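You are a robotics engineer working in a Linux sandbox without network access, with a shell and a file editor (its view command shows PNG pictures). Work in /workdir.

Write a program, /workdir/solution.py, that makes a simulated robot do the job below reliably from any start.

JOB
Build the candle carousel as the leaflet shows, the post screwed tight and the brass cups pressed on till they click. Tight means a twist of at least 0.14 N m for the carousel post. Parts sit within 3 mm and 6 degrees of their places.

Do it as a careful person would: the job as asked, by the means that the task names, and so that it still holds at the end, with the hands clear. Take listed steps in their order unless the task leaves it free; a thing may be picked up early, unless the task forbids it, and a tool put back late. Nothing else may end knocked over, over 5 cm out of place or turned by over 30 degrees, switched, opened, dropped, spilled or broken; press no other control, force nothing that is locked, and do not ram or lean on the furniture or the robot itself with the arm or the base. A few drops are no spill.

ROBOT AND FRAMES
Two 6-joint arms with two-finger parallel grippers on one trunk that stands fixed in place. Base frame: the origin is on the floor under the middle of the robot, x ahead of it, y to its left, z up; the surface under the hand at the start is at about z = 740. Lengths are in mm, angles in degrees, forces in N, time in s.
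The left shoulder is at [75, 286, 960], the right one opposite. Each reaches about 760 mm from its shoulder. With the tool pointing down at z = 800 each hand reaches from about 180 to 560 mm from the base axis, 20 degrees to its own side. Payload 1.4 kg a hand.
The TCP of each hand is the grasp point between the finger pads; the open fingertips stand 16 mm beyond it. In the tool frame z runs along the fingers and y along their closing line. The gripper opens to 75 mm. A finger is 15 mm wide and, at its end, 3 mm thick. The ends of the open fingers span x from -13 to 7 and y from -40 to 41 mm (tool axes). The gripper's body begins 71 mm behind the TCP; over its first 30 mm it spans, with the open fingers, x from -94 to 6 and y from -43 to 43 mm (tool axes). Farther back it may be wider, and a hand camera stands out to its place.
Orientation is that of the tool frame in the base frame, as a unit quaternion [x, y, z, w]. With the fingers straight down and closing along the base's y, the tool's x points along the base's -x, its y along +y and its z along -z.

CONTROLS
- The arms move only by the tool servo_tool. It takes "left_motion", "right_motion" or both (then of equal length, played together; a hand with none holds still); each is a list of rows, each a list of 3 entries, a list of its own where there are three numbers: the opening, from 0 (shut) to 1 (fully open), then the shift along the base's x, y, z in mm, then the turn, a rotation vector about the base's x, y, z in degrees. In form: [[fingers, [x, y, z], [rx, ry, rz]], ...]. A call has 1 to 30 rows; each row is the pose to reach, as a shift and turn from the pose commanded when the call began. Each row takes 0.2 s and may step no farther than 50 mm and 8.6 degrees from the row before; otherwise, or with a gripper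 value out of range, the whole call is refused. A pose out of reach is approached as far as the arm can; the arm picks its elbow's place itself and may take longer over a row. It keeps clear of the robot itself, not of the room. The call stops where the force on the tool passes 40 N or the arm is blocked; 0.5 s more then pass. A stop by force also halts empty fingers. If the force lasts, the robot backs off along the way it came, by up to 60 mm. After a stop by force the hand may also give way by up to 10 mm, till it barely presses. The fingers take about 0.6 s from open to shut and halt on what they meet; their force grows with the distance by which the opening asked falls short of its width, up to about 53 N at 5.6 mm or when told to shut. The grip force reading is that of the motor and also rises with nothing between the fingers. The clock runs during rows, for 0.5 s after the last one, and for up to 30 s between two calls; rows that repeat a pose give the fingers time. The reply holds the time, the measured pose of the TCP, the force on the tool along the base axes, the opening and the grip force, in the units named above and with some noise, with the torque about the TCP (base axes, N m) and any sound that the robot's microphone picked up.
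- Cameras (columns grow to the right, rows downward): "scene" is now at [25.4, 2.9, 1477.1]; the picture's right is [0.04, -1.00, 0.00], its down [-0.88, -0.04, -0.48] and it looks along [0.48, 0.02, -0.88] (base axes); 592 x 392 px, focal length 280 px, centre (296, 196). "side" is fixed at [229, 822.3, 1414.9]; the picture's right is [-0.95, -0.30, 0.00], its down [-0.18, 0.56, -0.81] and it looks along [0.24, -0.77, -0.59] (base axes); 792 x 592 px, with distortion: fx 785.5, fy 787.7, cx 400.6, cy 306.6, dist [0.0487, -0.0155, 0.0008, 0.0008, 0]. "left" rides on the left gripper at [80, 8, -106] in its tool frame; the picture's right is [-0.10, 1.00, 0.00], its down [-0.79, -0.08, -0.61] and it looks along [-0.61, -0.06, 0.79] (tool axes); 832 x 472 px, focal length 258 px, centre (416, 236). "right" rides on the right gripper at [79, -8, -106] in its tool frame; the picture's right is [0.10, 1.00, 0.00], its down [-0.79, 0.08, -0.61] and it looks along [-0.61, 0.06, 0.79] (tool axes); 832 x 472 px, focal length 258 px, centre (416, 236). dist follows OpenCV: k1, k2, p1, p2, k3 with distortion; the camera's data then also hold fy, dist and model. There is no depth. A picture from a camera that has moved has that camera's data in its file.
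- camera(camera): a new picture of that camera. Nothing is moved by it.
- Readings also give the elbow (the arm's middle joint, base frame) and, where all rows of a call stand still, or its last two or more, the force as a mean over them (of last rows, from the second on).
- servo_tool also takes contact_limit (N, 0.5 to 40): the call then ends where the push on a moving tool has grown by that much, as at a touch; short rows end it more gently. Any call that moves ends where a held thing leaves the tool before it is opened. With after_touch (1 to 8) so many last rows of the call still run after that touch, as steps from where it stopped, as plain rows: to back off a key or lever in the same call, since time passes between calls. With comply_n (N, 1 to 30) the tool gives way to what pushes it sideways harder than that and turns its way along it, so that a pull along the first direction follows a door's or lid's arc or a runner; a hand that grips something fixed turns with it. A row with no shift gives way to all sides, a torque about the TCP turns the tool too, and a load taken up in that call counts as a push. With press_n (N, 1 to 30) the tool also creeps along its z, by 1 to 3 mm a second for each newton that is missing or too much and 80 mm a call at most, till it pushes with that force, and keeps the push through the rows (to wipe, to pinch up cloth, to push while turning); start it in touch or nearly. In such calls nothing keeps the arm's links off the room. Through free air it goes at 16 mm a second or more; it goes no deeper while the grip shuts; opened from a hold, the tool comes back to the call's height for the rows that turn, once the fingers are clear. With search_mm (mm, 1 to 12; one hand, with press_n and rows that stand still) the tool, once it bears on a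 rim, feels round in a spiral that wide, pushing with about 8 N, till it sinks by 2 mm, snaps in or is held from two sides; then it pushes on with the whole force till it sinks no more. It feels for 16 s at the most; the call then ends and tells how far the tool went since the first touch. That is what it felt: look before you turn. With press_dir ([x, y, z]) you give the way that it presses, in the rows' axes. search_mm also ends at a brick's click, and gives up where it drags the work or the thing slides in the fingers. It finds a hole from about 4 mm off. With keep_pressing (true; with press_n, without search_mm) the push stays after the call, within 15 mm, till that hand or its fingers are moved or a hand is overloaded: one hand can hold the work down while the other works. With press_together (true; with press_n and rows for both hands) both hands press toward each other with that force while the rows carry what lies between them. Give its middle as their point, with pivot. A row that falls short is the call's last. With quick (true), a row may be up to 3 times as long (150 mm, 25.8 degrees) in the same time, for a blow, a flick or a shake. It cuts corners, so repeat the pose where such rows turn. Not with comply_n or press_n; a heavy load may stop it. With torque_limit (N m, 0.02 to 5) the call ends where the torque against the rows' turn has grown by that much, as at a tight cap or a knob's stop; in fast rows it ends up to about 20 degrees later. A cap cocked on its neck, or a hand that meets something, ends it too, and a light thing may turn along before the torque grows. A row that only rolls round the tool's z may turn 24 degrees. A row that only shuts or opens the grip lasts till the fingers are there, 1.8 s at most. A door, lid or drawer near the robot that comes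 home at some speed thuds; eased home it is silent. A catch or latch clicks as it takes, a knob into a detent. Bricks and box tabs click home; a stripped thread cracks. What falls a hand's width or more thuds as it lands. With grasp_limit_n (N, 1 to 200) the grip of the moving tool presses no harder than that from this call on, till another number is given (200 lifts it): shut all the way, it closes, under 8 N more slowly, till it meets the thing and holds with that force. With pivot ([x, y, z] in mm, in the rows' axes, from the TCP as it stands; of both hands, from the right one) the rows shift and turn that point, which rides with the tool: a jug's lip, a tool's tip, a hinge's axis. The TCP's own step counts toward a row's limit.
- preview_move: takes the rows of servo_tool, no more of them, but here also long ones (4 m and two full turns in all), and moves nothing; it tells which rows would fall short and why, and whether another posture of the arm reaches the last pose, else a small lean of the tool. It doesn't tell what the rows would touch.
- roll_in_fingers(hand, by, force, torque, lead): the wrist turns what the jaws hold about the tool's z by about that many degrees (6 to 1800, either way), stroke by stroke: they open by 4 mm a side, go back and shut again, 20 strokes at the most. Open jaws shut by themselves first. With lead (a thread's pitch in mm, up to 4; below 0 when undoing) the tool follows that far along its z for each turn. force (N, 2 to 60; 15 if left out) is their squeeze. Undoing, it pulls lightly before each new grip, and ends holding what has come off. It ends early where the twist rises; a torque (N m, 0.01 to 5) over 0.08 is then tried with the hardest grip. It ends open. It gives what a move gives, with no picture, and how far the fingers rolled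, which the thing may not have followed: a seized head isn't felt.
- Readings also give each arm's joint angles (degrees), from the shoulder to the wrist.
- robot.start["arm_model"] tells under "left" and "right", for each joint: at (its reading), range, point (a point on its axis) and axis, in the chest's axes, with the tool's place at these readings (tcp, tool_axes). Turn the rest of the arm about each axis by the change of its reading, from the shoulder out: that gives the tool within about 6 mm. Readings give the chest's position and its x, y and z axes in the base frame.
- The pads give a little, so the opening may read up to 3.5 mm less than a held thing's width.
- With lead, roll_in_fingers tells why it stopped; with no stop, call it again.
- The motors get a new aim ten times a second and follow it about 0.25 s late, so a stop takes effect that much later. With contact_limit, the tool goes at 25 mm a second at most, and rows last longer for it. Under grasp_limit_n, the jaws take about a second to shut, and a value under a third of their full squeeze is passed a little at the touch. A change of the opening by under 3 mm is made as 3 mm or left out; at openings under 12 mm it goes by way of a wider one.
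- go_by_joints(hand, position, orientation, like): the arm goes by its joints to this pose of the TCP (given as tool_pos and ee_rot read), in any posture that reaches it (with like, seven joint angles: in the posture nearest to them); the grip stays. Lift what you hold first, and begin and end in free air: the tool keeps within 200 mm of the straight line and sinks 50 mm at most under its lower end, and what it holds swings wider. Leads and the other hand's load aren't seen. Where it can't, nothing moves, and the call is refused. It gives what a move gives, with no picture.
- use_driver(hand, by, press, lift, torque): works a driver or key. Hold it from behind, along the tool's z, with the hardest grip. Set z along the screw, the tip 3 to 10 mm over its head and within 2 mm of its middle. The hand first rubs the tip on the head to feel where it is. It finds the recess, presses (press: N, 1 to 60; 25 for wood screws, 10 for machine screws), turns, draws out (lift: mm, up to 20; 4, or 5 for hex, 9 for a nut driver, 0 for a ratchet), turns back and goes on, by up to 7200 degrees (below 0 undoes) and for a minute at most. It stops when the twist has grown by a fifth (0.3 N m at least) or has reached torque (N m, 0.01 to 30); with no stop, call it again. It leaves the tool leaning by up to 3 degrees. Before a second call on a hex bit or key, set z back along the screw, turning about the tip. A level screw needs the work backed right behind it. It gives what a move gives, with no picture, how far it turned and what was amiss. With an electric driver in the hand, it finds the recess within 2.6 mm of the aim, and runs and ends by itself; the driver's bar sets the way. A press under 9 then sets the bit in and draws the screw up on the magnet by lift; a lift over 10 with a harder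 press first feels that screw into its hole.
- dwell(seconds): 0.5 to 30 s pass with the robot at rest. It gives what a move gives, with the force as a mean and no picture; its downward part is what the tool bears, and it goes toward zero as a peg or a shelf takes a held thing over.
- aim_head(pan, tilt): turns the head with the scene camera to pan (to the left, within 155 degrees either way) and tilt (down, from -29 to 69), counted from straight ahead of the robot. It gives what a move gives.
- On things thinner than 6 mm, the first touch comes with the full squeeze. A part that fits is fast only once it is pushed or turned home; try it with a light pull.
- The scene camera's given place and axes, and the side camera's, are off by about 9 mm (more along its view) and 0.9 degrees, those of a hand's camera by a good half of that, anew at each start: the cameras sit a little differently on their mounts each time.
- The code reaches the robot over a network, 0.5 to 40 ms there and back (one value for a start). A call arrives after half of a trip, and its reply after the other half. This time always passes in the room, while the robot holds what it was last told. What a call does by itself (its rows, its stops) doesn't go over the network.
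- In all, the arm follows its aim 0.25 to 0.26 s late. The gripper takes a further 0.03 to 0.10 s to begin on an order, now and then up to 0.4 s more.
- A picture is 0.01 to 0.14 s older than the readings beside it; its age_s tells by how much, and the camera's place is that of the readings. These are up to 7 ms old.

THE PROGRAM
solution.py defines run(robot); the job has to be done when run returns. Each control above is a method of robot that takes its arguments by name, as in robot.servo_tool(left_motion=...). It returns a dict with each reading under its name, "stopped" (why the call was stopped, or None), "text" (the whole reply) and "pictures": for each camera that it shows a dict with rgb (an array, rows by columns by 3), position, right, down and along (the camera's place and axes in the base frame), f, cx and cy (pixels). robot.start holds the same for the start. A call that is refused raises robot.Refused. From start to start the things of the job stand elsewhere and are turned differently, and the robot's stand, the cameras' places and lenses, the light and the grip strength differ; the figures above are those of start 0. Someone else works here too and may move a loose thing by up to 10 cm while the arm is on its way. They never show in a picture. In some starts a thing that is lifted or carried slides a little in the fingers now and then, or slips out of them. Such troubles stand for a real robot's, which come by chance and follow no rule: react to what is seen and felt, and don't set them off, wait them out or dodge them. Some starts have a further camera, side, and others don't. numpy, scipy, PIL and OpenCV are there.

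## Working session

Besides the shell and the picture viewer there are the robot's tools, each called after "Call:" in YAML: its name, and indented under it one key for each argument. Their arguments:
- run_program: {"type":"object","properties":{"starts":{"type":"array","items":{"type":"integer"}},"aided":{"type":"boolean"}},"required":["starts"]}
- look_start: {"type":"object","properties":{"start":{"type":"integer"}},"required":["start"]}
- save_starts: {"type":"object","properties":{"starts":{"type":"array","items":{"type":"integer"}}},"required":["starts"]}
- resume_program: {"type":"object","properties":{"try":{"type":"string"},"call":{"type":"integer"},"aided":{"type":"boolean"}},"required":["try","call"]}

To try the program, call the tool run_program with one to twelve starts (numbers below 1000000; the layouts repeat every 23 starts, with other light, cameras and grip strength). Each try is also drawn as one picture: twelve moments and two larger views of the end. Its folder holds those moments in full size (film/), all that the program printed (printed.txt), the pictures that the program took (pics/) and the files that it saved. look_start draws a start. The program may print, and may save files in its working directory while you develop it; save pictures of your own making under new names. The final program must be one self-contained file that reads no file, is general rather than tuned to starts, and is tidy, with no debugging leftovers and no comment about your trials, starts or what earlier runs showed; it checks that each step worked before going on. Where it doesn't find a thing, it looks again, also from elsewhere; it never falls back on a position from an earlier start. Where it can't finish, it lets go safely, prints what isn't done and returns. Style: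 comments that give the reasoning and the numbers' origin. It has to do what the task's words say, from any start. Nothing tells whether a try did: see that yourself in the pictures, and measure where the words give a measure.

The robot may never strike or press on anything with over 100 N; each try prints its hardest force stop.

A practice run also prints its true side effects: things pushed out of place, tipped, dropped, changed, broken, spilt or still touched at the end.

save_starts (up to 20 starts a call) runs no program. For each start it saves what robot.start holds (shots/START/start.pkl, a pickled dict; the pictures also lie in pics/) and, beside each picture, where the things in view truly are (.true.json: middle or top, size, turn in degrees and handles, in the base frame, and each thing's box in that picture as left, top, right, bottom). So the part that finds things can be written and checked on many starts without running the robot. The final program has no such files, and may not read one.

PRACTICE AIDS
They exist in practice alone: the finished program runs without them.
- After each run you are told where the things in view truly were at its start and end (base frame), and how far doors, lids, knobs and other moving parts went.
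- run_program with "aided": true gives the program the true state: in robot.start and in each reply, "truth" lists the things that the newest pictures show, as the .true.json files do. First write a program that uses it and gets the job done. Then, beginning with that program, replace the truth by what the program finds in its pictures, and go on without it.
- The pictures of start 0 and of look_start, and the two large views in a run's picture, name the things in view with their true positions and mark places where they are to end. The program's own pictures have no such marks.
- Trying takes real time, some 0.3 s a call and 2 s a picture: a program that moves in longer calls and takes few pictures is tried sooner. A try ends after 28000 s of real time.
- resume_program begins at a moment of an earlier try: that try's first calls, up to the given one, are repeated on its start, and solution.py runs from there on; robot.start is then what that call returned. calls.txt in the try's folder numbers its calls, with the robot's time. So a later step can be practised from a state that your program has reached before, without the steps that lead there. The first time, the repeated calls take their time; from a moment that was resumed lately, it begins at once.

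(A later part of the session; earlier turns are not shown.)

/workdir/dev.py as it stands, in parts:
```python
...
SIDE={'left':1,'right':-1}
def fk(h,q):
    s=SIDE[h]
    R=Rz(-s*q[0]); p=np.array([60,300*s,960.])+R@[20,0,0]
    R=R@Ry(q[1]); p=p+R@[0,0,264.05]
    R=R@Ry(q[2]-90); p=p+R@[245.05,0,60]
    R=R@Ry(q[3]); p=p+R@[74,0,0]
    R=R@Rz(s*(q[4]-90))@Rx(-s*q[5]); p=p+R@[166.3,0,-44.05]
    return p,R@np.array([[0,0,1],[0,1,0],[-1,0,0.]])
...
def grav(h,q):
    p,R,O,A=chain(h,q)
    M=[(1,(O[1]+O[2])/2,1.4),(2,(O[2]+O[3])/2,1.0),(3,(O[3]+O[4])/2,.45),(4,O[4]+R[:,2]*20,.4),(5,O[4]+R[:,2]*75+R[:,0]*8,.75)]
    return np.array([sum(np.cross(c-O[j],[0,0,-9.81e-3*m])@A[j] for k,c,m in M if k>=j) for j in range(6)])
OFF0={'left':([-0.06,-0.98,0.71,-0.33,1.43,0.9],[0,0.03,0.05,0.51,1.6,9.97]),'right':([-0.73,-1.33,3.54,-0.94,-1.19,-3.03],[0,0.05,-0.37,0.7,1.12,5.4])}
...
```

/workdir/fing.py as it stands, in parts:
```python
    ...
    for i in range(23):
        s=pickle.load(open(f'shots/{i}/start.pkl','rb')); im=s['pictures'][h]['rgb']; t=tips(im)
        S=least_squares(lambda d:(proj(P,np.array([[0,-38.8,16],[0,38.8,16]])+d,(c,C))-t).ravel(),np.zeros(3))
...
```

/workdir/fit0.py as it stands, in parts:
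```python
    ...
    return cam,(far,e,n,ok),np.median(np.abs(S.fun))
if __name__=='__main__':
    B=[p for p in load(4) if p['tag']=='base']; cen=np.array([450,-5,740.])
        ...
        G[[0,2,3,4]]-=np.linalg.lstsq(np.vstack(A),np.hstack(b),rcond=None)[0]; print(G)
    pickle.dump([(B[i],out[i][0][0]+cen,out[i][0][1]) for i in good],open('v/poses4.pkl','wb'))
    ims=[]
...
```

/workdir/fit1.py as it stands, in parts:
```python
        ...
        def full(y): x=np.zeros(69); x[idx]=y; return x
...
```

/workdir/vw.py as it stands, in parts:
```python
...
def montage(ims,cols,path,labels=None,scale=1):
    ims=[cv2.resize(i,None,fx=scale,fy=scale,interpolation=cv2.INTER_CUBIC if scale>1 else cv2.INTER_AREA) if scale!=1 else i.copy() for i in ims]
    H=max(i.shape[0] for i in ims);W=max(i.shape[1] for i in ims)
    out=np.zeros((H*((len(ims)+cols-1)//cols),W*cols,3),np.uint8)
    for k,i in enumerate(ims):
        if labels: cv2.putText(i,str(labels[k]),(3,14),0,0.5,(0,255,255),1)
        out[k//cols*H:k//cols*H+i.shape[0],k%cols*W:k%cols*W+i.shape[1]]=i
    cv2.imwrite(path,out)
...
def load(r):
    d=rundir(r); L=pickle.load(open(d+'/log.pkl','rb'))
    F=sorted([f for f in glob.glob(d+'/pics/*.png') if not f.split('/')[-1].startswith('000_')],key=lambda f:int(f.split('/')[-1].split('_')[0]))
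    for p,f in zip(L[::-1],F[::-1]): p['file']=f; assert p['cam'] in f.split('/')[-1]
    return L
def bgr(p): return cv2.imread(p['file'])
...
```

View /workdir/v/a.png

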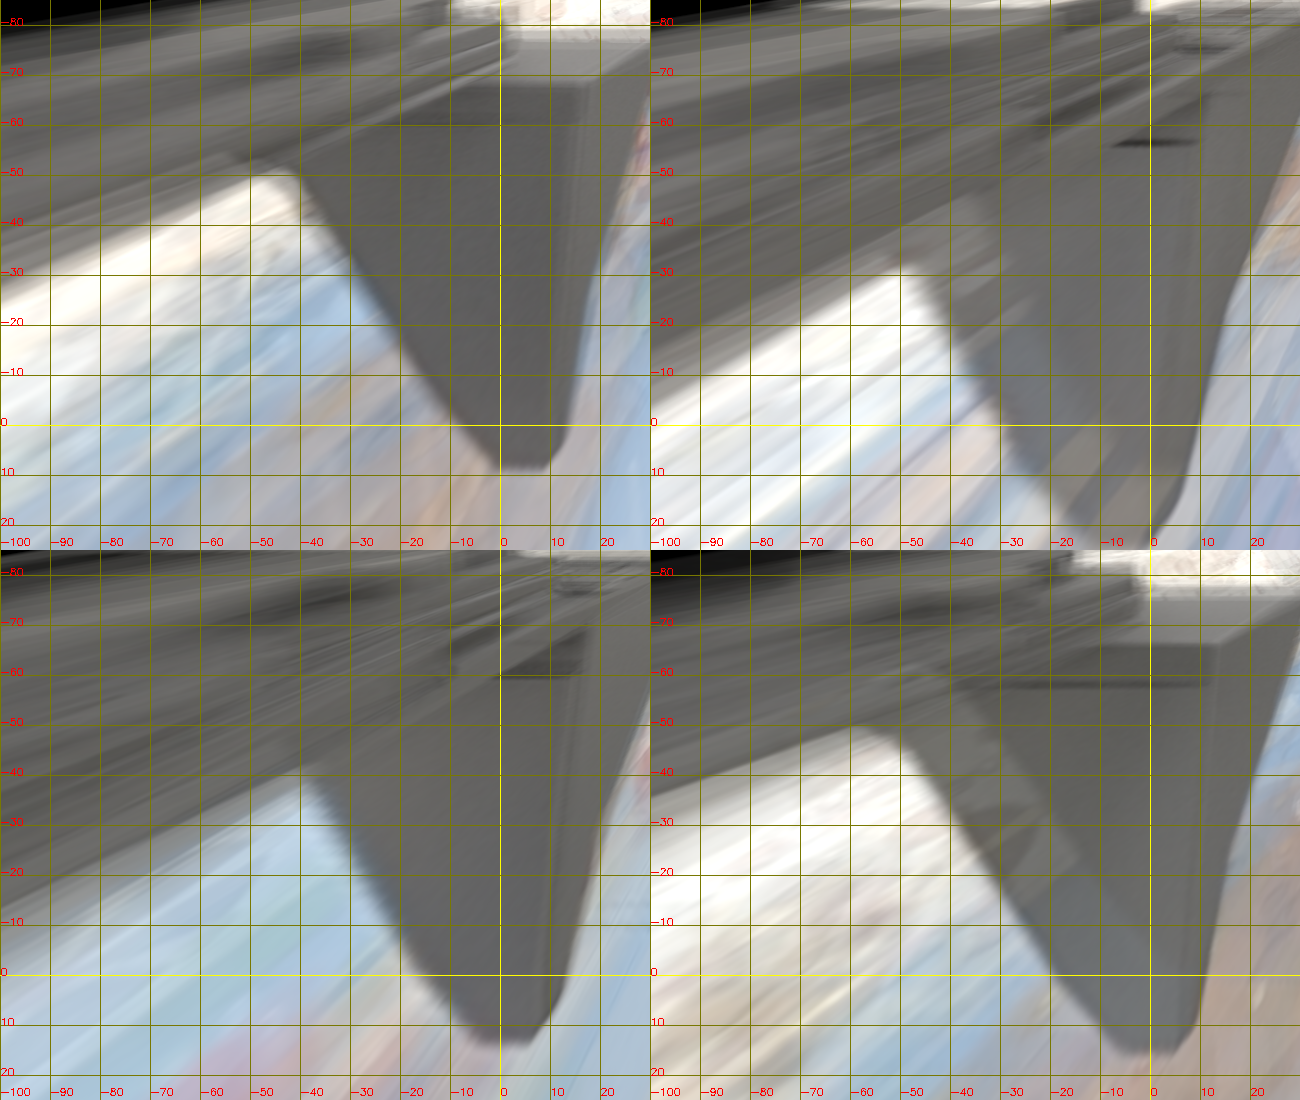

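```bash
mkdir -p /workdir/src; cd /workdir; cat > src/a_frames.py <<'E'
"""Builds the candle carousel in the leaflet's order: post, trees, cups, candles, hub, vanes.

The motors' readings miss the true hand by degrees, so everything rests on the hand cameras:
the arms are first calibrated on the carousel's base, every part is found by fitting its shape
to pictures, and each part is steered onto its seat with both of them in one picture.
Lengths are in mm, angles in degrees, and a pose is a 4 x 4 matrix.
"""
import itertools
from functools import cached_property

import cv2
import numpy as np
from scipy import ndimage
from scipy.optimize import least_squares
from scipy.spatial import ConvexHull, cKDTree
from scipy.spatial.transform import Rotation


class Trouble(Exception):
    """One attempt at a step went wrong; the caller may look again and retry."""


# ---------------------------------------------------------------------------------------------
# Poses
# ---------------------------------------------------------------------------------------------

X, Y, Z = np.eye(3)
TABLE = 740.0


def norm(v):
    return np.linalg.norm(v, axis=-1)


def unit(v):
    return v / np.maximum(norm(v), 1e-9)[..., None]


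def wrap(angle, period=360.0):
    return (angle + period / 2) % period - period / 2


def ramp(x, zero, one):
    return np.clip((x - zero) / (one - zero), 0, 1)


def shift(v):
    pose = np.eye(4)
    pose[:3, 3] = v
    return pose


def turn(rotvec, about=(0, 0, 0)):
    pose = np.eye(4)
    pose[:3, :3] = cv2.Rodrigues(np.radians(np.asarray(rotvec, float)))[0]
    pose[:3, 3] = about - pose[:3, :3] @ about
    return pose


def twist(step, about):
    """A turn by step[3:] about a point, then a shift by step[:3]."""
    return shift(step[:3]) @ turn(step[3:], about)


def inv(pose):
    return np.linalg.inv(pose)


def apply(pose, points):
    return np.asarray(points, float) @ pose[:3, :3].T + pose[:3, 3]


def rotvec(pose):
    return Rotation.from_matrix(pose[..., :3, :3]).as_rotvec(degrees=True)


def gap(to, start, point=(0, 0, 0)):
    """The twist from one pose to another, about a point given in the body's own frame."""
    return np.r_[apply(to, point) - apply(start, point), rotvec(to @ inv(start))]


def heading(v):
    return np.degrees(np.arctan2(v[1], v[0]))


def angle_between(a, b):
    return np.degrees(np.arctan2(norm(np.cross(a, b)), np.dot(a, b)))


def tilt(pose):
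    return angle_between(pose[:3, 2], Z)


def swing(a, b):
    """The shortest rotation vector that takes direction a to direction b."""
    return unit(np.cross(a, b)) * angle_between(a, b)


def tool_pose(position, yaw=0.0, pitch=0.0, roll=0.0):
    """Fingers down, the camera looking along yaw; pitch leans the fingertips that way."""
    return (shift(position) @ turn(yaw * Z) @ turn(roll * X) @ turn(-pitch * Y)
            @ np.diag([-1.0, 1, -1, 1]))
E
cat > src/c_vision.py <<'E'


# ---------------------------------------------------------------------------------------------
# Pictures
# ---------------------------------------------------------------------------------------------

TABLE_RGB = np.float32([95, 122, 150])  # every picture is balanced so that the table has this


def sample(image, uv):
    uv = np.asarray(uv, np.float32)
    return cv2.remap(image, uv[..., 0], uv[..., 1], cv2.INTER_LINEAR,
                     borderMode=cv2.BORDER_REPLICATE)


class Shot:
    """A hand camera's picture, with the true pose of the camera as far as it is known."""

    def __init__(self, picture, eye):
        self.raw, self.eye = picture["rgb"], eye
        self.f = picture["f"]
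        self.centre = np.array([picture["cx"], picture["cy"]]) - 0.5
        self.hidden = np.zeros(self.raw.shape[:2], np.float32)  # 1 where the gripper is
        self.maps = {}

    @cached_property
    def rgb(self):
        rgb = self.raw.astype(np.float32)
        some = rgb[::4, ::4].reshape(-1, 3)
        blue = some[(some[:, 2] > 1.35 * some[:, 0]) & (some[:, 2] > 1.1 * some[:, 1])
                    & (some[:, 2] > 80)]
        return rgb * (TABLE_RGB / np.median(blue, axis=0)) if len(blue) > 300 else rgb

    @cached_property
    def logs(self):
        """log(R/G), log(G/B), which shade hardly changes, and the log of the brightness."""
        r, g, b = cv2.split(np.log(cv2.GaussianBlur(self.rgb, (0, 0), 0.6) + 4))
        return r - g, g - b, np.maximum(np.maximum(r, g), b) - np.float32(np.log(154))

    def colour(self, name):
        """How well each pixel has a material's colour, from 0 to 1."""
        if name not in self.maps:
            self.maps[name] = COLOURS[name](*self.logs).astype(np.float32)
        return self.maps[name]

    def project(self, points):
        p = (np.asarray(points, float) - self.eye[:3, 3]) @ self.eye[:3, :3]
        return p[..., :2] / np.maximum(p[..., 2:], 1.0) * self.f + self.centre

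    def sees(self, uv):
        rows, columns = self.hidden.shape
        inside = (uv > 3).all(-1) & (uv[..., 0] < columns - 4) & (uv[..., 1] < rows - 4)
        return inside & (sample(self.hidden, uv[None])[0] < 0.5)

    def flat(self, image, height, origin, size, cell):
        """The picture laid onto a level plane; the result's rows run along x."""
        grid = np.array([[0, cell, origin[0]], [cell, 0, origin[1]], [0, 0, height], [0, 0, 1]])
        lens = np.array([[self.f, 0, self.centre[0]], [0, self.f, self.centre[1]], [0, 0, 1]])
        to_picture = lens @ inv(self.eye)[:3] @ grid
        flat = cv2.warpPerspective(image, to_picture, (size[1], size[0]),
                                   flags=cv2.INTER_LINEAR | cv2.WARP_INVERSE_MAP)
        depth = (to_picture[2, 0] * np.arange(size[1]) + to_picture[2, 2]
                 + to_picture[2, 1] * np.arange(size[0])[:, None])
        flat[depth < 20] = 0
        return flat

    def hulls(self, shape, pose):
        return [cv2.convexHull(self.project(apply(pose, piece)).astype(np.float32))[:, 0]
                for piece in shape.pieces]

    def mask(self, shape, pose, grow=0):
        mask = np.zeros(self.hidden.shape, np.uint8)
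        for hull in self.hulls(shape, pose):
            cv2.fillConvexPoly(mask, np.int32(np.clip(hull, -3000, 3000) * 8), 1, shift=3)
        return cv2.dilate(mask, np.ones((2 * grow + 1,) * 2, np.uint8)) if grow else mask


def hue(u, v):
    return np.degrees(np.arctan2(u, v))


# u = log(R/G), v = log(G/B), w = log brightness, as Shot.logs gives them. Typical (u, v), read
# off balanced pictures: table (-.25, -.21), base (.37, .28), post (.27, .40), vane (.11, .30),
# brass (.2, 1), red (1, 0), tree (-.6, .4), fingers and paper (0, 0).
COLOURS = {
    "table": lambda u, v, w: ramp(-u - v, 0.1, 0.3) * ramp(-v, 0.0, 0.1),
    "green": lambda u, v, w: ramp(np.minimum(-u, v + 0.1), 0.08, 0.25),
    "red": lambda u, v, w: ramp(u - 1.2 * np.maximum(v, 0), 0.28, 0.5),
    "brown": lambda u, v, w: (ramp(u + v, 0.1, 0.35) * ramp(hue(u, v), 36, 44)
                              * ramp(hue(u, v), 85, 72)),
    "beech": lambda u, v, w: (ramp(u + v, 0.3, 0.48) * ramp(hue(u, v), 45, 39)
                              * ramp(hue(u, v), 20, 27) * ramp(v, 0.85, 0.65)),
    "birch": lambda u, v, w: (ramp(u + v, 0.12, 0.24) * ramp(hue(u, v), 38, 30)
                              * ramp(hue(u, v), -10, 5) * ramp(v, 0.7, 0.55)),
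    "brass": lambda u, v, w: ramp(v - 0.8 * np.abs(u), 0.25, 0.45),
    "dark": lambda u, v, w: ramp(w, -0.35, -0.7) * ramp(np.hypot(u, v), 0.26, 0.14),
    "shade": lambda u, v, w: -1.6 * w,
}


def silhouette(shot, shape, pose, spacing=2.5):
    """Points on the outline of a union of convex pieces, and its outward normals there."""
    rings = []
    for piece in shape.pieces:
        uv = shot.project(apply(pose, piece))
        order = cv2.convexHull(uv.astype(np.float32), returnPoints=False)[:, 0]
        corners = uv[order]
        sides = np.roll(corners, -1, axis=0) - corners
        rings.append((piece[order], corners, unit(sides[:, ::-1] * [1, -1]), norm(sides)))
    points, normals = [], []
    for own, (piece, corners, outward, lengths) in enumerate(rings):
        ends = np.r_[0, np.cumsum(lengths)]
        along = np.arange(0.3, ends[-1], max(spacing, ends[-1] / 200))
        k = np.searchsorted(ends, along) - 1
        share = ((along - ends[k]) / lengths[k])[:, None]
        on = piece[k] * (1 - share) + np.roll(piece, -1, axis=0)[k] * share
        beside = shot.project(apply(pose, on)) + 0.8 * outward[k]
        free = np.ones(len(k), bool)
        for other, (_, corners2, outward2, _) in enumerate(rings):
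            if other != own:
                free &= (beside @ outward2.T - (corners2 * outward2).sum(1)).max(1) > 0
        points.append(on[free])
        normals.append(outward[k][free])
    return np.vstack(points), np.vstack(normals)


def mouth_edges(shot, shape, pose):
    """Points round the mouths of holes that face the camera, with normals out of the hole."""
    points, outward = shape.mouths
    world = apply(pose, points)
    facing = unit(shot.eye[:3, 3] - world) @ pose[:3, 2] > 0.25
    along = shot.project(apply(pose, points + 0.1 * np.cross(Z, outward))) - shot.project(world)
    return points[facing], unit(along[:, ::-1] * [-1, 1])[facing]


def seek(shot, uv, normals, colour, reach):
    """Along each normal, the place where a colour ends: offsets in pixels, and weights.

    The colour map only picks the edge. Its exact place is where the picture itself changes
    fastest, which does not depend on thresholds.
    """
    steps = np.arange(-reach - 3, reach + 3.1, 0.5)
    lines = uv[:, None] + steps[:, None] * normals[:, None]
    beside = 0.8 * normals[:, None, ::-1] * [1, -1]
    rgb, amount = (sum(sample(image, lines + k * beside) for k in (-1, 0, 1)) / 3
                   for image in (shot.rgb, shot.colour(colour)))
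    change = norm(ndimage.gaussian_filter1d(rgb, 1.3, axis=1, order=1)) * 2
    fall = ndimage.correlate1d(amount, np.array([1, 1, 1, 1, .5, 0, -.5, -1, -1, -1, -1]) / 4.5,
                               axis=1)
    peak = (change >= np.roll(change, 1, 1)) & (change > np.roll(change, -1, 1))
    merit = (np.clip(fall, 0, 1) * change / (change + 12) * peak * (np.abs(steps) <= reach)
             * np.exp(-0.5 * (steps / reach) ** 2))
    k, rows = np.clip(merit.argmax(1), 1, len(steps) - 2), np.arange(len(uv))
    before, at, after = change[rows, k - 1], change[rows, k], change[rows, k + 1]
    offset = steps[k] + 0.25 * (before - after) / np.minimum(before - 2 * at + after, -1e-6)
    weight = ramp(fall[rows, k], 0.1, 0.4) * ramp(at, 2.5, 10) * (merit[rows, k] > 0)
    return np.where(weight > 0, offset, 0), weight


def find_edges(shot, shape, pose, reach, covered=None):
    """A shape's edges in a picture: (points on the shape, normals, pixels found, weights)."""
    sets = [(*silhouette(shot, shape, pose), shape.colour)] if shape.pieces else []
    if shape.mouths is not None:
        sets.append((*mouth_edges(shot, shape, pose), "shade"))
    found = [(np.zeros((0, 3)), np.zeros((0, 2)), np.zeros((0, 2)), np.zeros(0))]
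    for points, normals, colour in sets:
        if not len(points):
            continue
        uv = shot.project(apply(pose, points))
        seen = shot.sees(uv)
        if covered is not None:
            seen &= sample(covered, uv[None])[0] == 0
        if seen.any():
            offset, weight = seek(shot, uv[seen], normals[seen], colour, reach)
            found.append((points[seen], normals[seen],
                          uv[seen] + offset[:, None] * normals[seen], weight))
    return [np.concatenate(column) for column in zip(*found)]


def edge_equations(shot, pose, edges, about):
    """How far the edges miss (pixels), and how a twist of the shape about a point changes it."""
    points, normals, pixels, _ = edges
    world = apply(pose, points)
    p = (world - shot.eye[:3, 3]) @ shot.eye[:3, :3]
    slope = np.c_[normals, -(normals * p[:, :2]).sum(1) / p[:, 2]] * shot.f / p[:, 2:]
    slope = slope @ shot.eye[:3, :3].T
    miss = ((shot.project(world) - pixels) * normals).sum(1)
    return miss, np.c_[slope, np.radians(np.cross(world - about, slope))]


EDGE_NOISE = 0.7  # pixels; twice the scatter of one point, since neighbours err alike


class Fit:
    """A shape's pose in one or more pictures, found by pulling its edges onto theirs.

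    `spread` tells how far the pose may be from `prior` (one sigma: three shifts of the shape's
    middle and three turns, along `axes`). `share` is the part of the edges in view that lie
    where they should, which tells whether the thing is there at all.
    """

    def __init__(self, shots, shape, prior, spread, reaches=(8, 5, 3, 2, 2), start=None,
                 axes=np.eye(3), covered=None):
        stiffness = np.kron(np.eye(2), axes[:3, :3]) / np.asarray(spread, float)
        stiffness = stiffness @ stiffness.T
        covered = covered or [None] * len(shots)
        pose = prior if start is None else start
        for reach in reaches:
            self.edges = [find_edges(s, shape, pose, reach, c) for s, c in zip(shots, covered)]
            strength = np.concatenate([e[3] for e in self.edges])
            for width in (reach / 2, reach / 3, reach / 4):
                about = apply(pose, shape.middle)
                miss, slope = map(np.concatenate, zip(*(
                    edge_equations(s, pose, e, about) for s, e in zip(shots, self.edges))))
                weight = strength / (1 + (miss / width) ** 2) ** 2 / EDGE_NOISE ** 2
                self.information = slope.T * weight @ slope
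                step = np.linalg.solve(
                    self.information + stiffness,
                    stiffness @ gap(prior, pose, shape.middle) - slope.T @ (weight * miss))
                pose = twist(step, about) @ pose
        self.pose = pose
        self.count = len(miss)
        self.share = ((np.abs(miss) < 1.1) & (strength > 0.2)).sum() / max(len(miss), 20)
        self.doubt = np.sqrt(np.diag(inv(self.information + stiffness)))
E
cat > src/b_shapes.py <<'E'


# ---------------------------------------------------------------------------------------------
# Shapes. All sizes were measured in close pictures. A round part's origin is the middle of its
# underside, with z along its axis.
# ---------------------------------------------------------------------------------------------

def circle(radius, height, count=32, centre=(0, 0)):
    a = np.radians(np.arange(count) * 360 / count)
    return np.c_[centre[0] + radius * np.cos(a), centre[1] + radius * np.sin(a),
                 np.full(count, float(height))]


def lathe(*profile, count=32, centre=(0, 0)):
    """A convex turned piece, from (radius, height) pairs."""
    return np.vstack([circle(r, z, count, centre) for r, z in profile])


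def box(xs, ys, zs):
    return np.array(list(itertools.product(xs, ys, zs)), float)


def polar(radius, angle):
    return radius * np.array([np.cos(np.radians(angle)), np.sin(np.radians(angle))])


class Shape:
    """A union of convex pieces in one colour, perhaps with dark holes that open upwards."""

    def __init__(self, colour, pieces, mouths=None):
        self.colour, self.pieces, self.mouths = colour, pieces, mouths
        self.corners = np.vstack(pieces) if pieces else mouths[0]
        self.middle = (self.corners.min(0) + self.corners.max(0)) / 2

    @cached_property
    def planes(self):
        return [np.unique(ConvexHull(piece).equations.round(4), axis=0) for piece in self.pieces]

    def distance(self, points):
        """From each point to the shape (a little short near corners); negative inside."""
        return np.min([(points @ p[:, :3].T + p[:, 3]).max(1) for p in self.planes], axis=0)


def round_mouths(radius, height, centres, count=24):
    return (np.vstack([circle(radius, height, count, c) for c in centres]),
            np.vstack([circle(1, 0, count) for _ in centres]))
E
cat > build.py <<'E'
import glob,sys
src=''.join(open(f).read() for f in sorted(glob.glob('/workdir/src/*.py')))
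open('/workdir/main.py','w').write(src)
E
python3 build.py; cat > geo1.py <<'E'
from main import *
import vw,pickle
np.set_printoptions(precision=2,suppress=True,linewidth=170)
P=dict(f=257.8,cx=416,cy=236)
def mount(s):
    C=np.array([[-0.097*s,0.995,0],[-0.787,-0.0765*s,-0.613],[-0.61,-0.0595*s,0.79]]).T; U,_,V=np.linalg.svd(C); T=shift([79.8,7.6*s,-106.1]); T[:3,:3]=U@V; return T
def fingers(g,w):
    # stations along the finger: z, near x, far x, thickness
    st=[(16,g[0],g[1],g[2]),(12,g[3],g[4],g[5]),(0,g[6],g[7],g[8]),(-12,g[6],g[9],g[10]),(-30,g[6],g[11],g[12]),(-55,g[6],g[13],g[14])]
    out=[]
    for s in (-1,1):
        R=[np.array([[n,s*w/2,z],[f,s*w/2,z],[n,s*(w/2+t),z],[f,s*(w/2+min(t,3+t*.2)),z]]) for z,n,f,t in st]
        out+=[np.vstack(R[:3]),np.vstack(R[2:4]),np.vstack(R[3:5]),np.vstack(R[4:6])]
    return Shape('dark',out)
g=np.array([4,-6,2.5,6.5,-9,3.2,6.5,-17,6,-24,9,-36,22,-52,36.])
D=[]
for i in range(23):
    s=pickle.load(open(f'shots/{i}/start.pkl','rb'))
    for h,sg in (('left',1),('right',-1)):
        sh=Shot(s['pictures'][h],mount(sg)); sh.hidden[290:]=1; D.append([[(sh,75.)],np.eye(4)])
L=[p for p in vw.load(4) if p['tag']=='grip']
for h,sg in (('left',1),('right',-1)):
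    S=[(Shot(dict(p,rgb=vw.bgr(p)[...,::-1]),mount(sg)),p['w']) for p in L if p['cam']==h and p['w']>10]
    for sh,_ in S: sh.hidden[290:]=1
    D.append([S,np.eye(4)])
def bary(shape,pts): # points as mixtures of corners, so that they follow the parameters
    C=shape.corners; W=np.zeros((len(pts),len(C))); o=0; best=np.full(len(pts),1e9)
    for pc in shape.pieces:
        I,J=np.triu_indices(len(pc),1); d=pc[J]-pc[I]; t=np.clip(((pts[:,None]-pc[I])*d).sum(2)/np.maximum((d*d).sum(1),1e-9),0,1); e=norm(pc[I]+t[...,None]*d-pts[:,None]); k=e.argmin(1); r=np.arange(len(pts)); b=e[r,k]<best-1e-7
        W[b]=0; W[r[b],o+I[k[b]]]=1-t[r,k][b]; W[r[b],o+J[k[b]]]+=t[r,k][b]; best=np.minimum(best,e[r,k]); o+=len(pc)
    return W
if __name__=='__main__':
  sp=np.array([3,3,3,.35,.35,.35]); eye0=np.array([80,0,-106.])
  for it,reach in enumerate([14,10,7,5,4,3,3,2,2,2]):
    H=np.eye(len(g))/2**2; B=np.zeros(len(g)); keep=[]; rs=[]
    for d in D:
        Js=[];Rs=[];Ws=[]
        for sh,w in d[0]:
            F=fingers(g,w); e=find_edges(sh,F,d[1],reach); W=bary(F,e[0]); m,J=edge_equations(sh,d[1],e,eye0)
            Jg=np.array([((W@(fingers(g+k*.01,w).corners-F.corners))@d[1][:3,:3].T*J[:,:3]).sum(1)/.01 for k in np.eye(len(g))]).T
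            Js.append(np.c_[J,Jg]);Rs.append(m);Ws.append(e[3]/(1+(m/(reach/2.5))**2)**2/.5)
        J=np.vstack(Js);m=np.hstack(Rs);w=np.hstack(Ws); A=J.T*w@J; b=-J.T@(w*m); A[:6,:6]+=np.diag(sp**-2.); b[:6]-=gap(d[1],np.eye(4),eye0)/sp**2
        Ai=inv(A[:6,:6]); H+=A[6:,6:]-A[6:,:6]@Ai@A[:6,6:]; B+=b[6:]-A[6:,:6]@Ai@b[:6]; keep.append((Ai,A[:6,6:],b[:6])); rs.append(np.median(np.abs(m)))
    dg=np.linalg.solve(H,B)*(it>1); g=g+dg
    for d,(Ai,A,b) in zip(D,keep): d[1]=twist(Ai@(b-A@dg),eye0)@d[1]
    print(reach,np.median(rs),np.max(rs),g)
  M=np.array([gap(d[1],np.eye(4),eye0) for d in D]); print(M.mean(0),M.std(0),np.abs(M).max(0)); print(M[[0,1,-2,-1]])
  ims=[]
  for d in (D[3],D[-1],D[10]):
    sh,w=d[0][0]; e=find_edges(sh,fingers(g,w),d[1],2); im=cv2.resize(sh.raw[170:310,270:560,::-1],None,fx=4,fy=4,interpolation=cv2.INTER_CUBIC)
    for u in sh.project(apply(d[1],e[0])): cv2.circle(im,tuple(np.round((u-[270,170])*4+1.5).astype(int)),1,(0,255,0),-1)
    ims.append(im)
  vw.montage(ims[:2],1,'v/a.png')
E
export OMP_NUM_THREADS=1; time python3 geo1.py
```

```text
14 3.5433335425332095 8.256253495812393 [  4.   -6.    2.5   6.5  -9.    3.2   6.5 -17.    6.  -24.    9.  -36.   22.  -52.   36. ]
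10 0.7118717916309977 1.569520138204104 [  4.   -6.    2.5   6.5  -9.    3.2   6.5 -17.    6.  -24.    9.  -36.   22.  -52.   36. ]
7 0.49212400279066115 1.1483085155486843 [  5.17  -5.31   4.21   5.68  -8.84   3.44   4.67 -18.87   6.39 -26.18   9.17 -35.3   17.16 -52.    30.31]
5 0.34094639495014933 0.8183113932609535 [  5.9   -4.58   3.16   5.97  -8.37   3.44   5.4  -18.64   6.21 -25.83   8.94 -33.86  16.69 -52.    27.02]
4 0.13393402472137722 0.3269469738006363 [  6.33  -4.31   2.84   5.61  -8.17   3.44   5.92 -18.47   5.97 -25.67   8.57 -33.45  16.32 -52.    26.59]
3 0.11411096900700521 0.32312463223933474 [  6.46  -4.18   2.79   5.61  -8.08   3.44   6.25 -18.38   5.79 -25.59   8.29 -33.24  16.01 -52.    26.3 ]
3 0.10460262000563202 0.19286666065454092 [  6.51  -4.07   2.78   5.61  -7.98   3.44   6.48 -18.29   5.66 -25.52   8.08 -33.36  15.79 -52.    26.08]
2 0.09721116349102729 0.16394170373677946 [  6.52  -4.01   2.78   5.61  -7.94   3.44   6.62 -18.26   5.56 -25.47   7.95 -33.3   15.63 -52.    25.96]
2 0.09074498340484961 0.148914426565176 [  6.51  -3.98   2.78   5.61  -7.92   3.44   6.71 -18.25   5.49 -25.44   7.85 -33.27  15.52 -52.    25.87]
2 0.08931615948676519 0.13808214664459034 [  6.51  -3.94   2.79   5.61  -7.87   3.44   6.8  -18.2    5.43 -25.39   7.77 -33.27  15.43 -52.    25.79]
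[ 0.01 -0.39 -1.02  0.04 -0.01 -0.02] [3.77 2.83 5.19 0.27 0.29 0.2 ] [10.29  6.46 11.    0.64  0.74  0.56]
[[-2.85 -1.15  6.64 -0.29 -0.55 -0.02]
 [-1.54  6.28  6.9   0.5   0.1  -0.3 ]
 [-2.45 -1.29  6.58 -0.32 -0.74 -0.07]
 [-1.54  6.    6.81  0.45  0.11 -0.39]]
real	0m14.016s
user	0m11.140s
sys	0m1.616s
```

View /workdir/v/a.png

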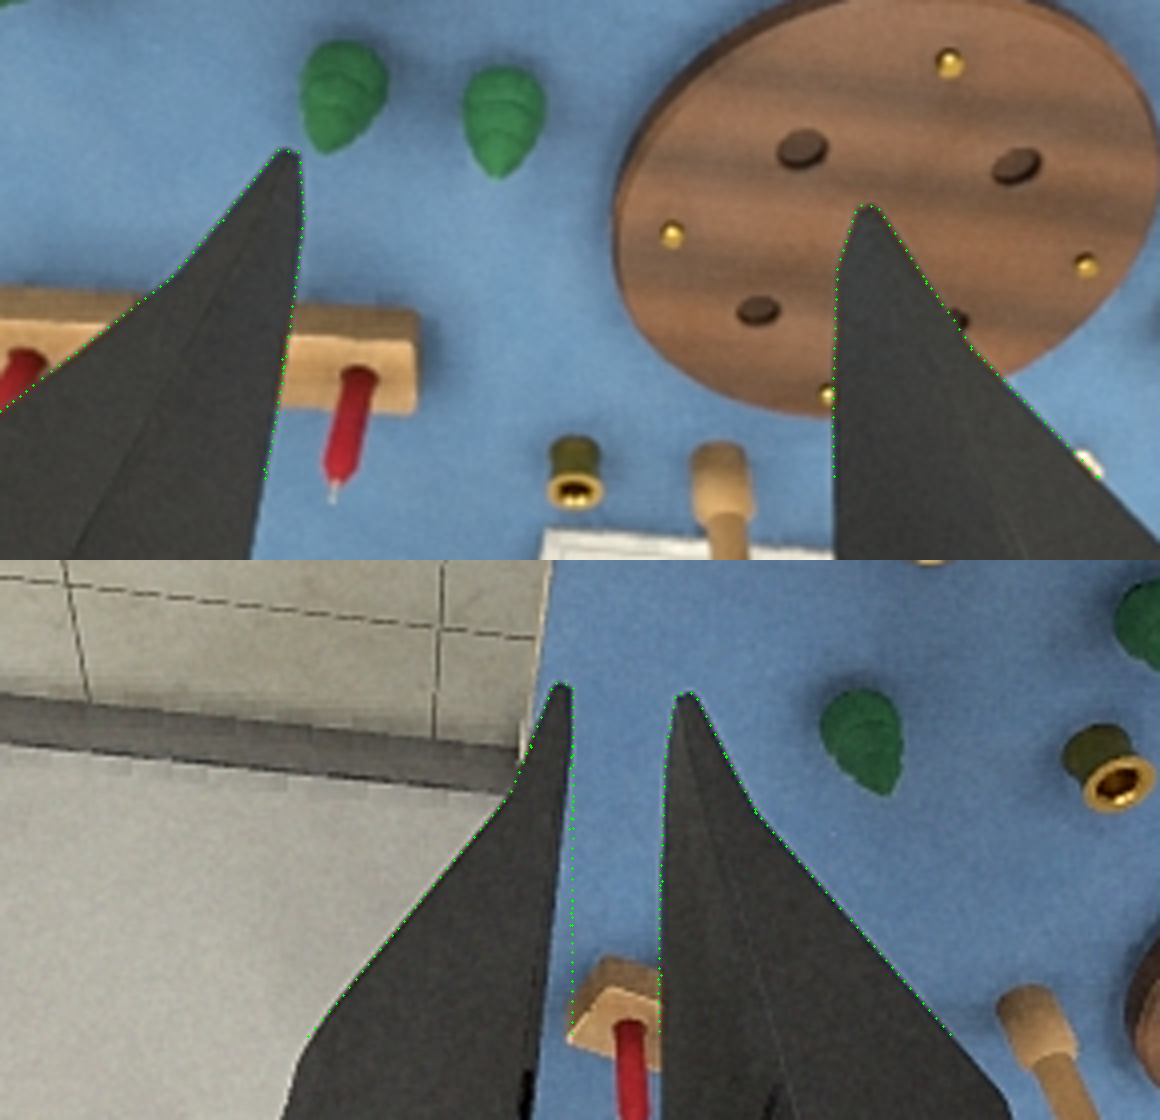

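```bash
cd /workdir; cat > geo.py <<'E'
import main
from main import *
import vw,pickle
np.set_printoptions(precision=2,suppress=True,linewidth=170)
def apply3(pose,points): return np.asarray(points,float)[...,:3]@pose[:3,:3].T+pose[:3,3]
main.apply=apply3
def mouth3(shot,shape,pose):
    points,outward=shape.mouths; world=apply3(pose,points)
    facing=unit(shot.eye[:3,3]-world)@pose[:3,2]>.25
    along=shot.project(apply3(pose,points[:,:3]+.1*np.cross(Z,outward)))-shot.project(world)
    return points[facing],unit(along[:,::-1]*[-1,1])[facing]
def edges3(shot,shape,pose,reach):
    sets=[(*silhouette(shot,shape,pose),shape.colour)] if shape.pieces else []
    if shape.mouths is not None: sets.append((*mouth3(shot,shape,pose),'shade'))
    F=[]
    for P,N,c in sets:
        if not len(P): continue
        uv=shot.project(apply3(pose,P)); s=shot.sees(uv)
        if s.any(): o,w=seek(shot,uv[s],N[s],c,reach); F.append((P[s],N[s],uv[s]+o[:,None]*N[s],w))
    return [np.concatenate(c) for c in zip(*F)] if F else None
def withjac(make,g):
    A=make(g); Bs=[make(g+k*.01) for k in np.eye(len(g))]
    for i,S in enumerate(A):
        S.pieces=[np.hstack([p]+[(B[i].pieces[j]-p)/.01 for B in Bs]) for j,p in enumerate(S.pieces)]
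        if S.mouths is not None: S.mouths=(np.hstack([S.mouths[0]]+[(B[i].mouths[0]-S.mouths[0])/.01 for B in Bs]),S.mouths[1])
    return A
def geofit(make,g,D,reaches,sg=1.5,skip=2):
    "D: list of [shots, pose, prior, spread]"
    g=np.array(g,float); g0=g.copy(); sg=np.ones(len(g))*sg
    for it,reach in enumerate(reaches):
        SS=withjac(make,g); H=np.diag(sg**-2.); B=(g0-g)/sg**2; keep=[]; rs=[]
        for d in D:
            Js=[];Rs=[];Ws=[]; about=d[1][:3,3]; sp=np.array(d[3],float)
            for sh in d[0]:
              for S in SS:
                e=edges3(sh,S,d[1],reach)
                if e is None: continue
                m,J=edge_equations(sh,d[1],e,about); Jg=np.einsum('ngk,nk->ng',e[0][:,3:].reshape(len(m),-1,3),J[:,:3]@d[1][:3,:3])
                Js.append(np.c_[J,Jg]);Rs.append(m);Ws.append(e[3]/(1+(m/(reach/2.5))**2)**2/.5)
            J=np.vstack(Js);m=np.hstack(Rs);w=np.hstack(Ws); A=J.T*w@J; b=-J.T@(w*m); A[:6,:6]+=np.diag(sp**-2.); b[:6]+=gap(d[2],d[1])/sp**2
            Ai=inv(A[:6,:6]); H+=A[6:,6:]-A[6:,:6]@Ai@A[:6,6:]; B+=b[6:]-A[6:,:6]@Ai@b[:6]; keep.append((Ai,A[:6,6:],b[:6])); rs.append(np.median(np.abs(m[w>0])))
        dg=np.linalg.solve(H,B)*(it>=skip); g=g+dg
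        for d,(Ai,A,b) in zip(D,keep): d[1]=twist(Ai@(b-A@dg),d[1][:3,3])@d[1]
    print('res %.2f max %.2f'%(np.median(rs),np.max(rs)),g,'\n   +-',np.sqrt(np.diag(inv(H))))
    return g
def overlay(sh,shapes,pose,zoom=None,size=420,flip=True):
    P=[edges3(sh,S,pose,2) for S in shapes]; uv=np.vstack([sh.project(apply3(pose,e[0])) for e in P if e is not None])
    c=(uv.min(0)+uv.max(0))/2; z=zoom or size/((uv.max(0)-uv.min(0)).max()+16); s=-z if flip else z
    M=np.array([[s,0,size/2-s*c[0]],[0,s,size/2-s*c[1]]]); im=cv2.warpAffine(np.ascontiguousarray(sh.raw[...,::-1]),M,(size,size),flags=cv2.INTER_CUBIC)
    for u in uv@M[:,:2].T+M[:,2]: im[max(0,int(u[1])):int(u[1])+2,max(0,int(u[0])):int(u[0])+2]=(255,255,0)
    return im
E
cat > geo2.py <<'E'
from geo import *
from geo1 import fingers,mount
GF=np.array([6.51,-3.94,2.79,5.61,-7.87,3.44,6.8,-18.2,5.43,-25.39,7.77,-33.27,15.43,-52.,25.79])
def base(g):
    zt,ch,rh,Rh,Rp,rp,hp=g
    return [Shape('brown',[lathe((100,0),(100,zt-ch),(100-ch,zt),count=96)],round_mouths(rh,zt,[polar(Rh,45+90*k) for k in range(4)]))]+[Shape('brass',[lathe((rp,zt),(rp,zt+hp-1),(rp-1,zt+hp),count=16,centre=polar(Rp,90*k))]) for k in range(4)]
if __name__=='__main__':
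    D=[];F=fingers(GF,75);P=pickle.load(open('v/poses4.pkl','rb'))
    for p,c,C in P:
        e=shift(c);e[:3,:3]=C; raw=vw.bgr(p)[...,::-1]
        sh=Shot(dict(p,rgb=raw),mount(1 if p['cam']=='left' else -1)); m=sh.mask(F,shift([-2.5,-1.2,6.6] if p['cam']=='left' else [-1.5,6.1,6.8]),4); sh.hidden[:]=m; sh.hidden[300:]=1; sh.eye=e
        T=shift([450,-5,740]); D.append([[sh],T,T,[20,20,20,5,5,5]])
    g=geofit(base,[18,2,8.8,55,80,4,6],D,[3,3,2,2,2,2,2,2],skip=1)
    pickle.dump([(p,inv(d[1])@d[0][0].eye,Fit(d[0],base(g)[0],d[1],[20]*6,(2,2)).information,[edges3(d[0][0],S,d[1],2) for S in base(g)]) for d,(p,_,_) in zip(D,P)],open('v/poses4b.pkl','wb'))
    vw.montage([overlay(D[i][0][0],base(g),D[i][1],size=700) for i in (1,31)],2,'v/a.png')
E
export OMP_NUM_THREADS=1; time python3 geo2.py
```

```text
res 0.14 max 0.19 [16.45  1.84  8.65 54.17 78.32  3.34  7.64] 
   +- [0.08 0.05 0.01 0.02 0.03 0.02 0.07]
real	0m9.765s
user	0m7.639s
sys	0m1.965s
```

View /workdir/v/a.png

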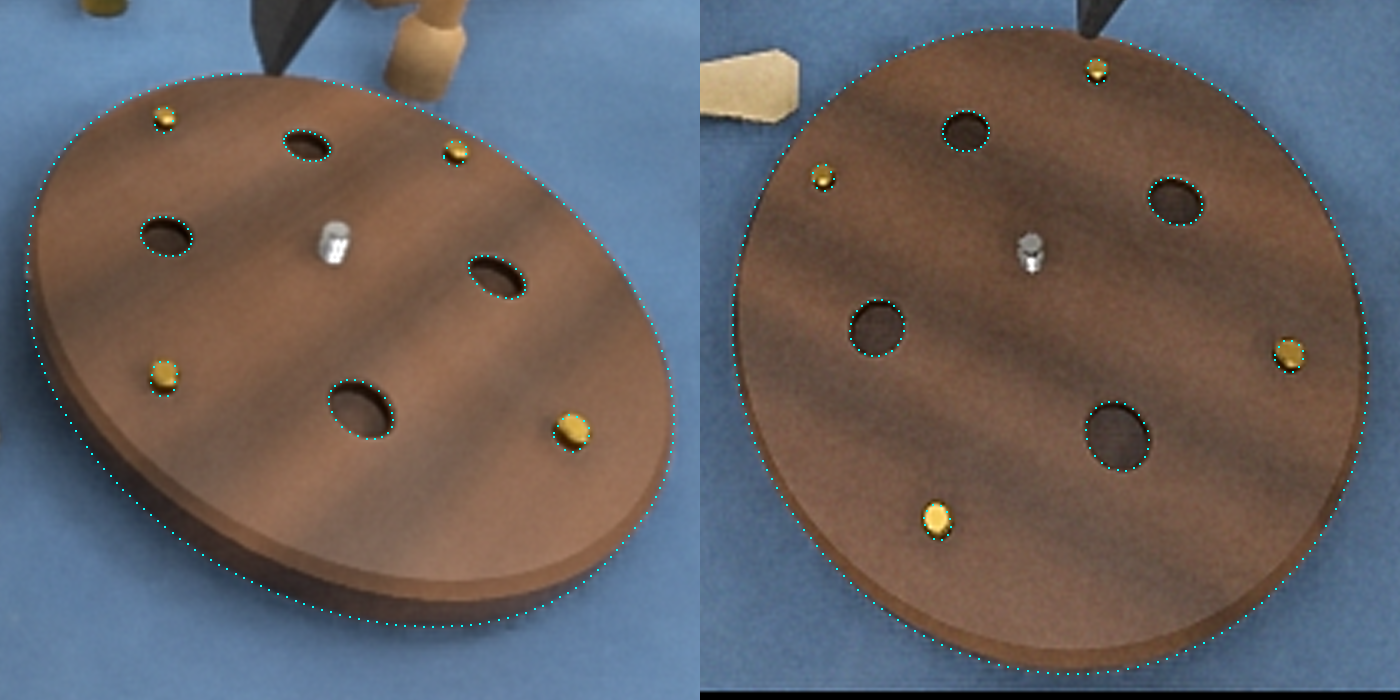

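```bash
cd /workdir; cat > geo3.py <<'E'
from geo import *
from geo1 import fingers,mount
from geo2 import GF
import dev
MT={'left':[-2.6,-1.2,6.6,-.3,-.6,0],'right':[-1.5,6.1,6.8,.47,.1,-.35]}
def shot5(p):
    h=p['cam']; M=inv(twist(np.array(MT[h]),np.array([80,0,-106.])))@mount(dev.SIDE[h])
    q=p['q']; q=q+dev.OFF0[h][0]+dev.OFF0[h][1]*dev.grav(h,q); t,R=dev.fk(h,q); T=shift(t); T[:3,:3]=R
    sh=Shot(dict(p,rgb=vw.bgr(p)[...,::-1]),T@M); sh.hidden[:]=sh.mask(fingers(GF,p['w']),T,3); sh.hidden[330:]=1; sh.tool=T; return sh
def base(g):
    zt,ch,cw,rh,Rh,Rp,rp,hp,hs,rs=g
    return [Shape('brown',[lathe((100,0),(100,zt-ch),(100-cw,zt),count=96)],round_mouths(rh,zt,[polar(Rh,45+90*k) for k in range(4)]))]+[Shape('brass',[lathe((rp,zt),(rp,zt+hp-1.2),(rp-1.2,zt+hp),count=24,centre=polar(Rp,90*k))]) for k in range(4)]
if __name__=='__main__':
    L=vw.load(5); T=shift([450,-5,740]); D=[[[shot5(p)],T,T,[5,5,5,1,1,1]] for p in L if p['tag']=='base']
    g=geofit(base,[18,3,3,8.8,55,80,4,6,16,4],D,[14,10,7,5,3,3,2,2,2,2,2,2],skip=4)
    for d in D: print(gap(d[1],T))
    ims=[]
    for d in D:
        sh=d[0][0]; im=cv2.resize(np.ascontiguousarray(sh.raw[30:240,230:630,::-1]),None,fx=3,fy=3,interpolation=cv2.INTER_CUBIC)
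        for S in base(g):
            e=edges3(sh,S,d[1],2)
            if e is None: continue
            for u in sh.project(apply3(d[1],e[0])): cv2.circle(im,tuple(np.round((u-[230,30])*3+1).astype(int)),1,(255,255,0),-1)
        for u in sh.project(apply3(d[1],np.vstack([circle(100-g[2],g[0],90),circle(100,g[0]-g[1],90),circle(3,34,12),circle(4,g[0],12)]))): cv2.circle(im,tuple(np.round((u-[230,30])*3+1).astype(int)),1,(0,255,0),-1)
        ims.append(im[::-1,::-1])
    vw.montage([ims[0],ims[2]],1,'v/a.png')
E
export OMP_NUM_THREADS=1; time python3 geo3.py
```

```text
res 0.39 max 0.44 [18.84  3.    1.67  8.43 55.26 78.84  3.96  6.49 16.    4.  ] 
   +- [1.32 1.5  0.17 0.04 0.1  0.13 0.02 0.06 1.5  1.5 ]
[-2.36 -0.11  2.97 -0.57 -0.02  0.01]
[-0.04  2.48  3.95 -0.68 -0.09  0.25]
[-0.57  1.45  2.42 -1.04  0.18  0.31]
real	0m1.918s
user	0m1.611s
sys	0m0.273s
```

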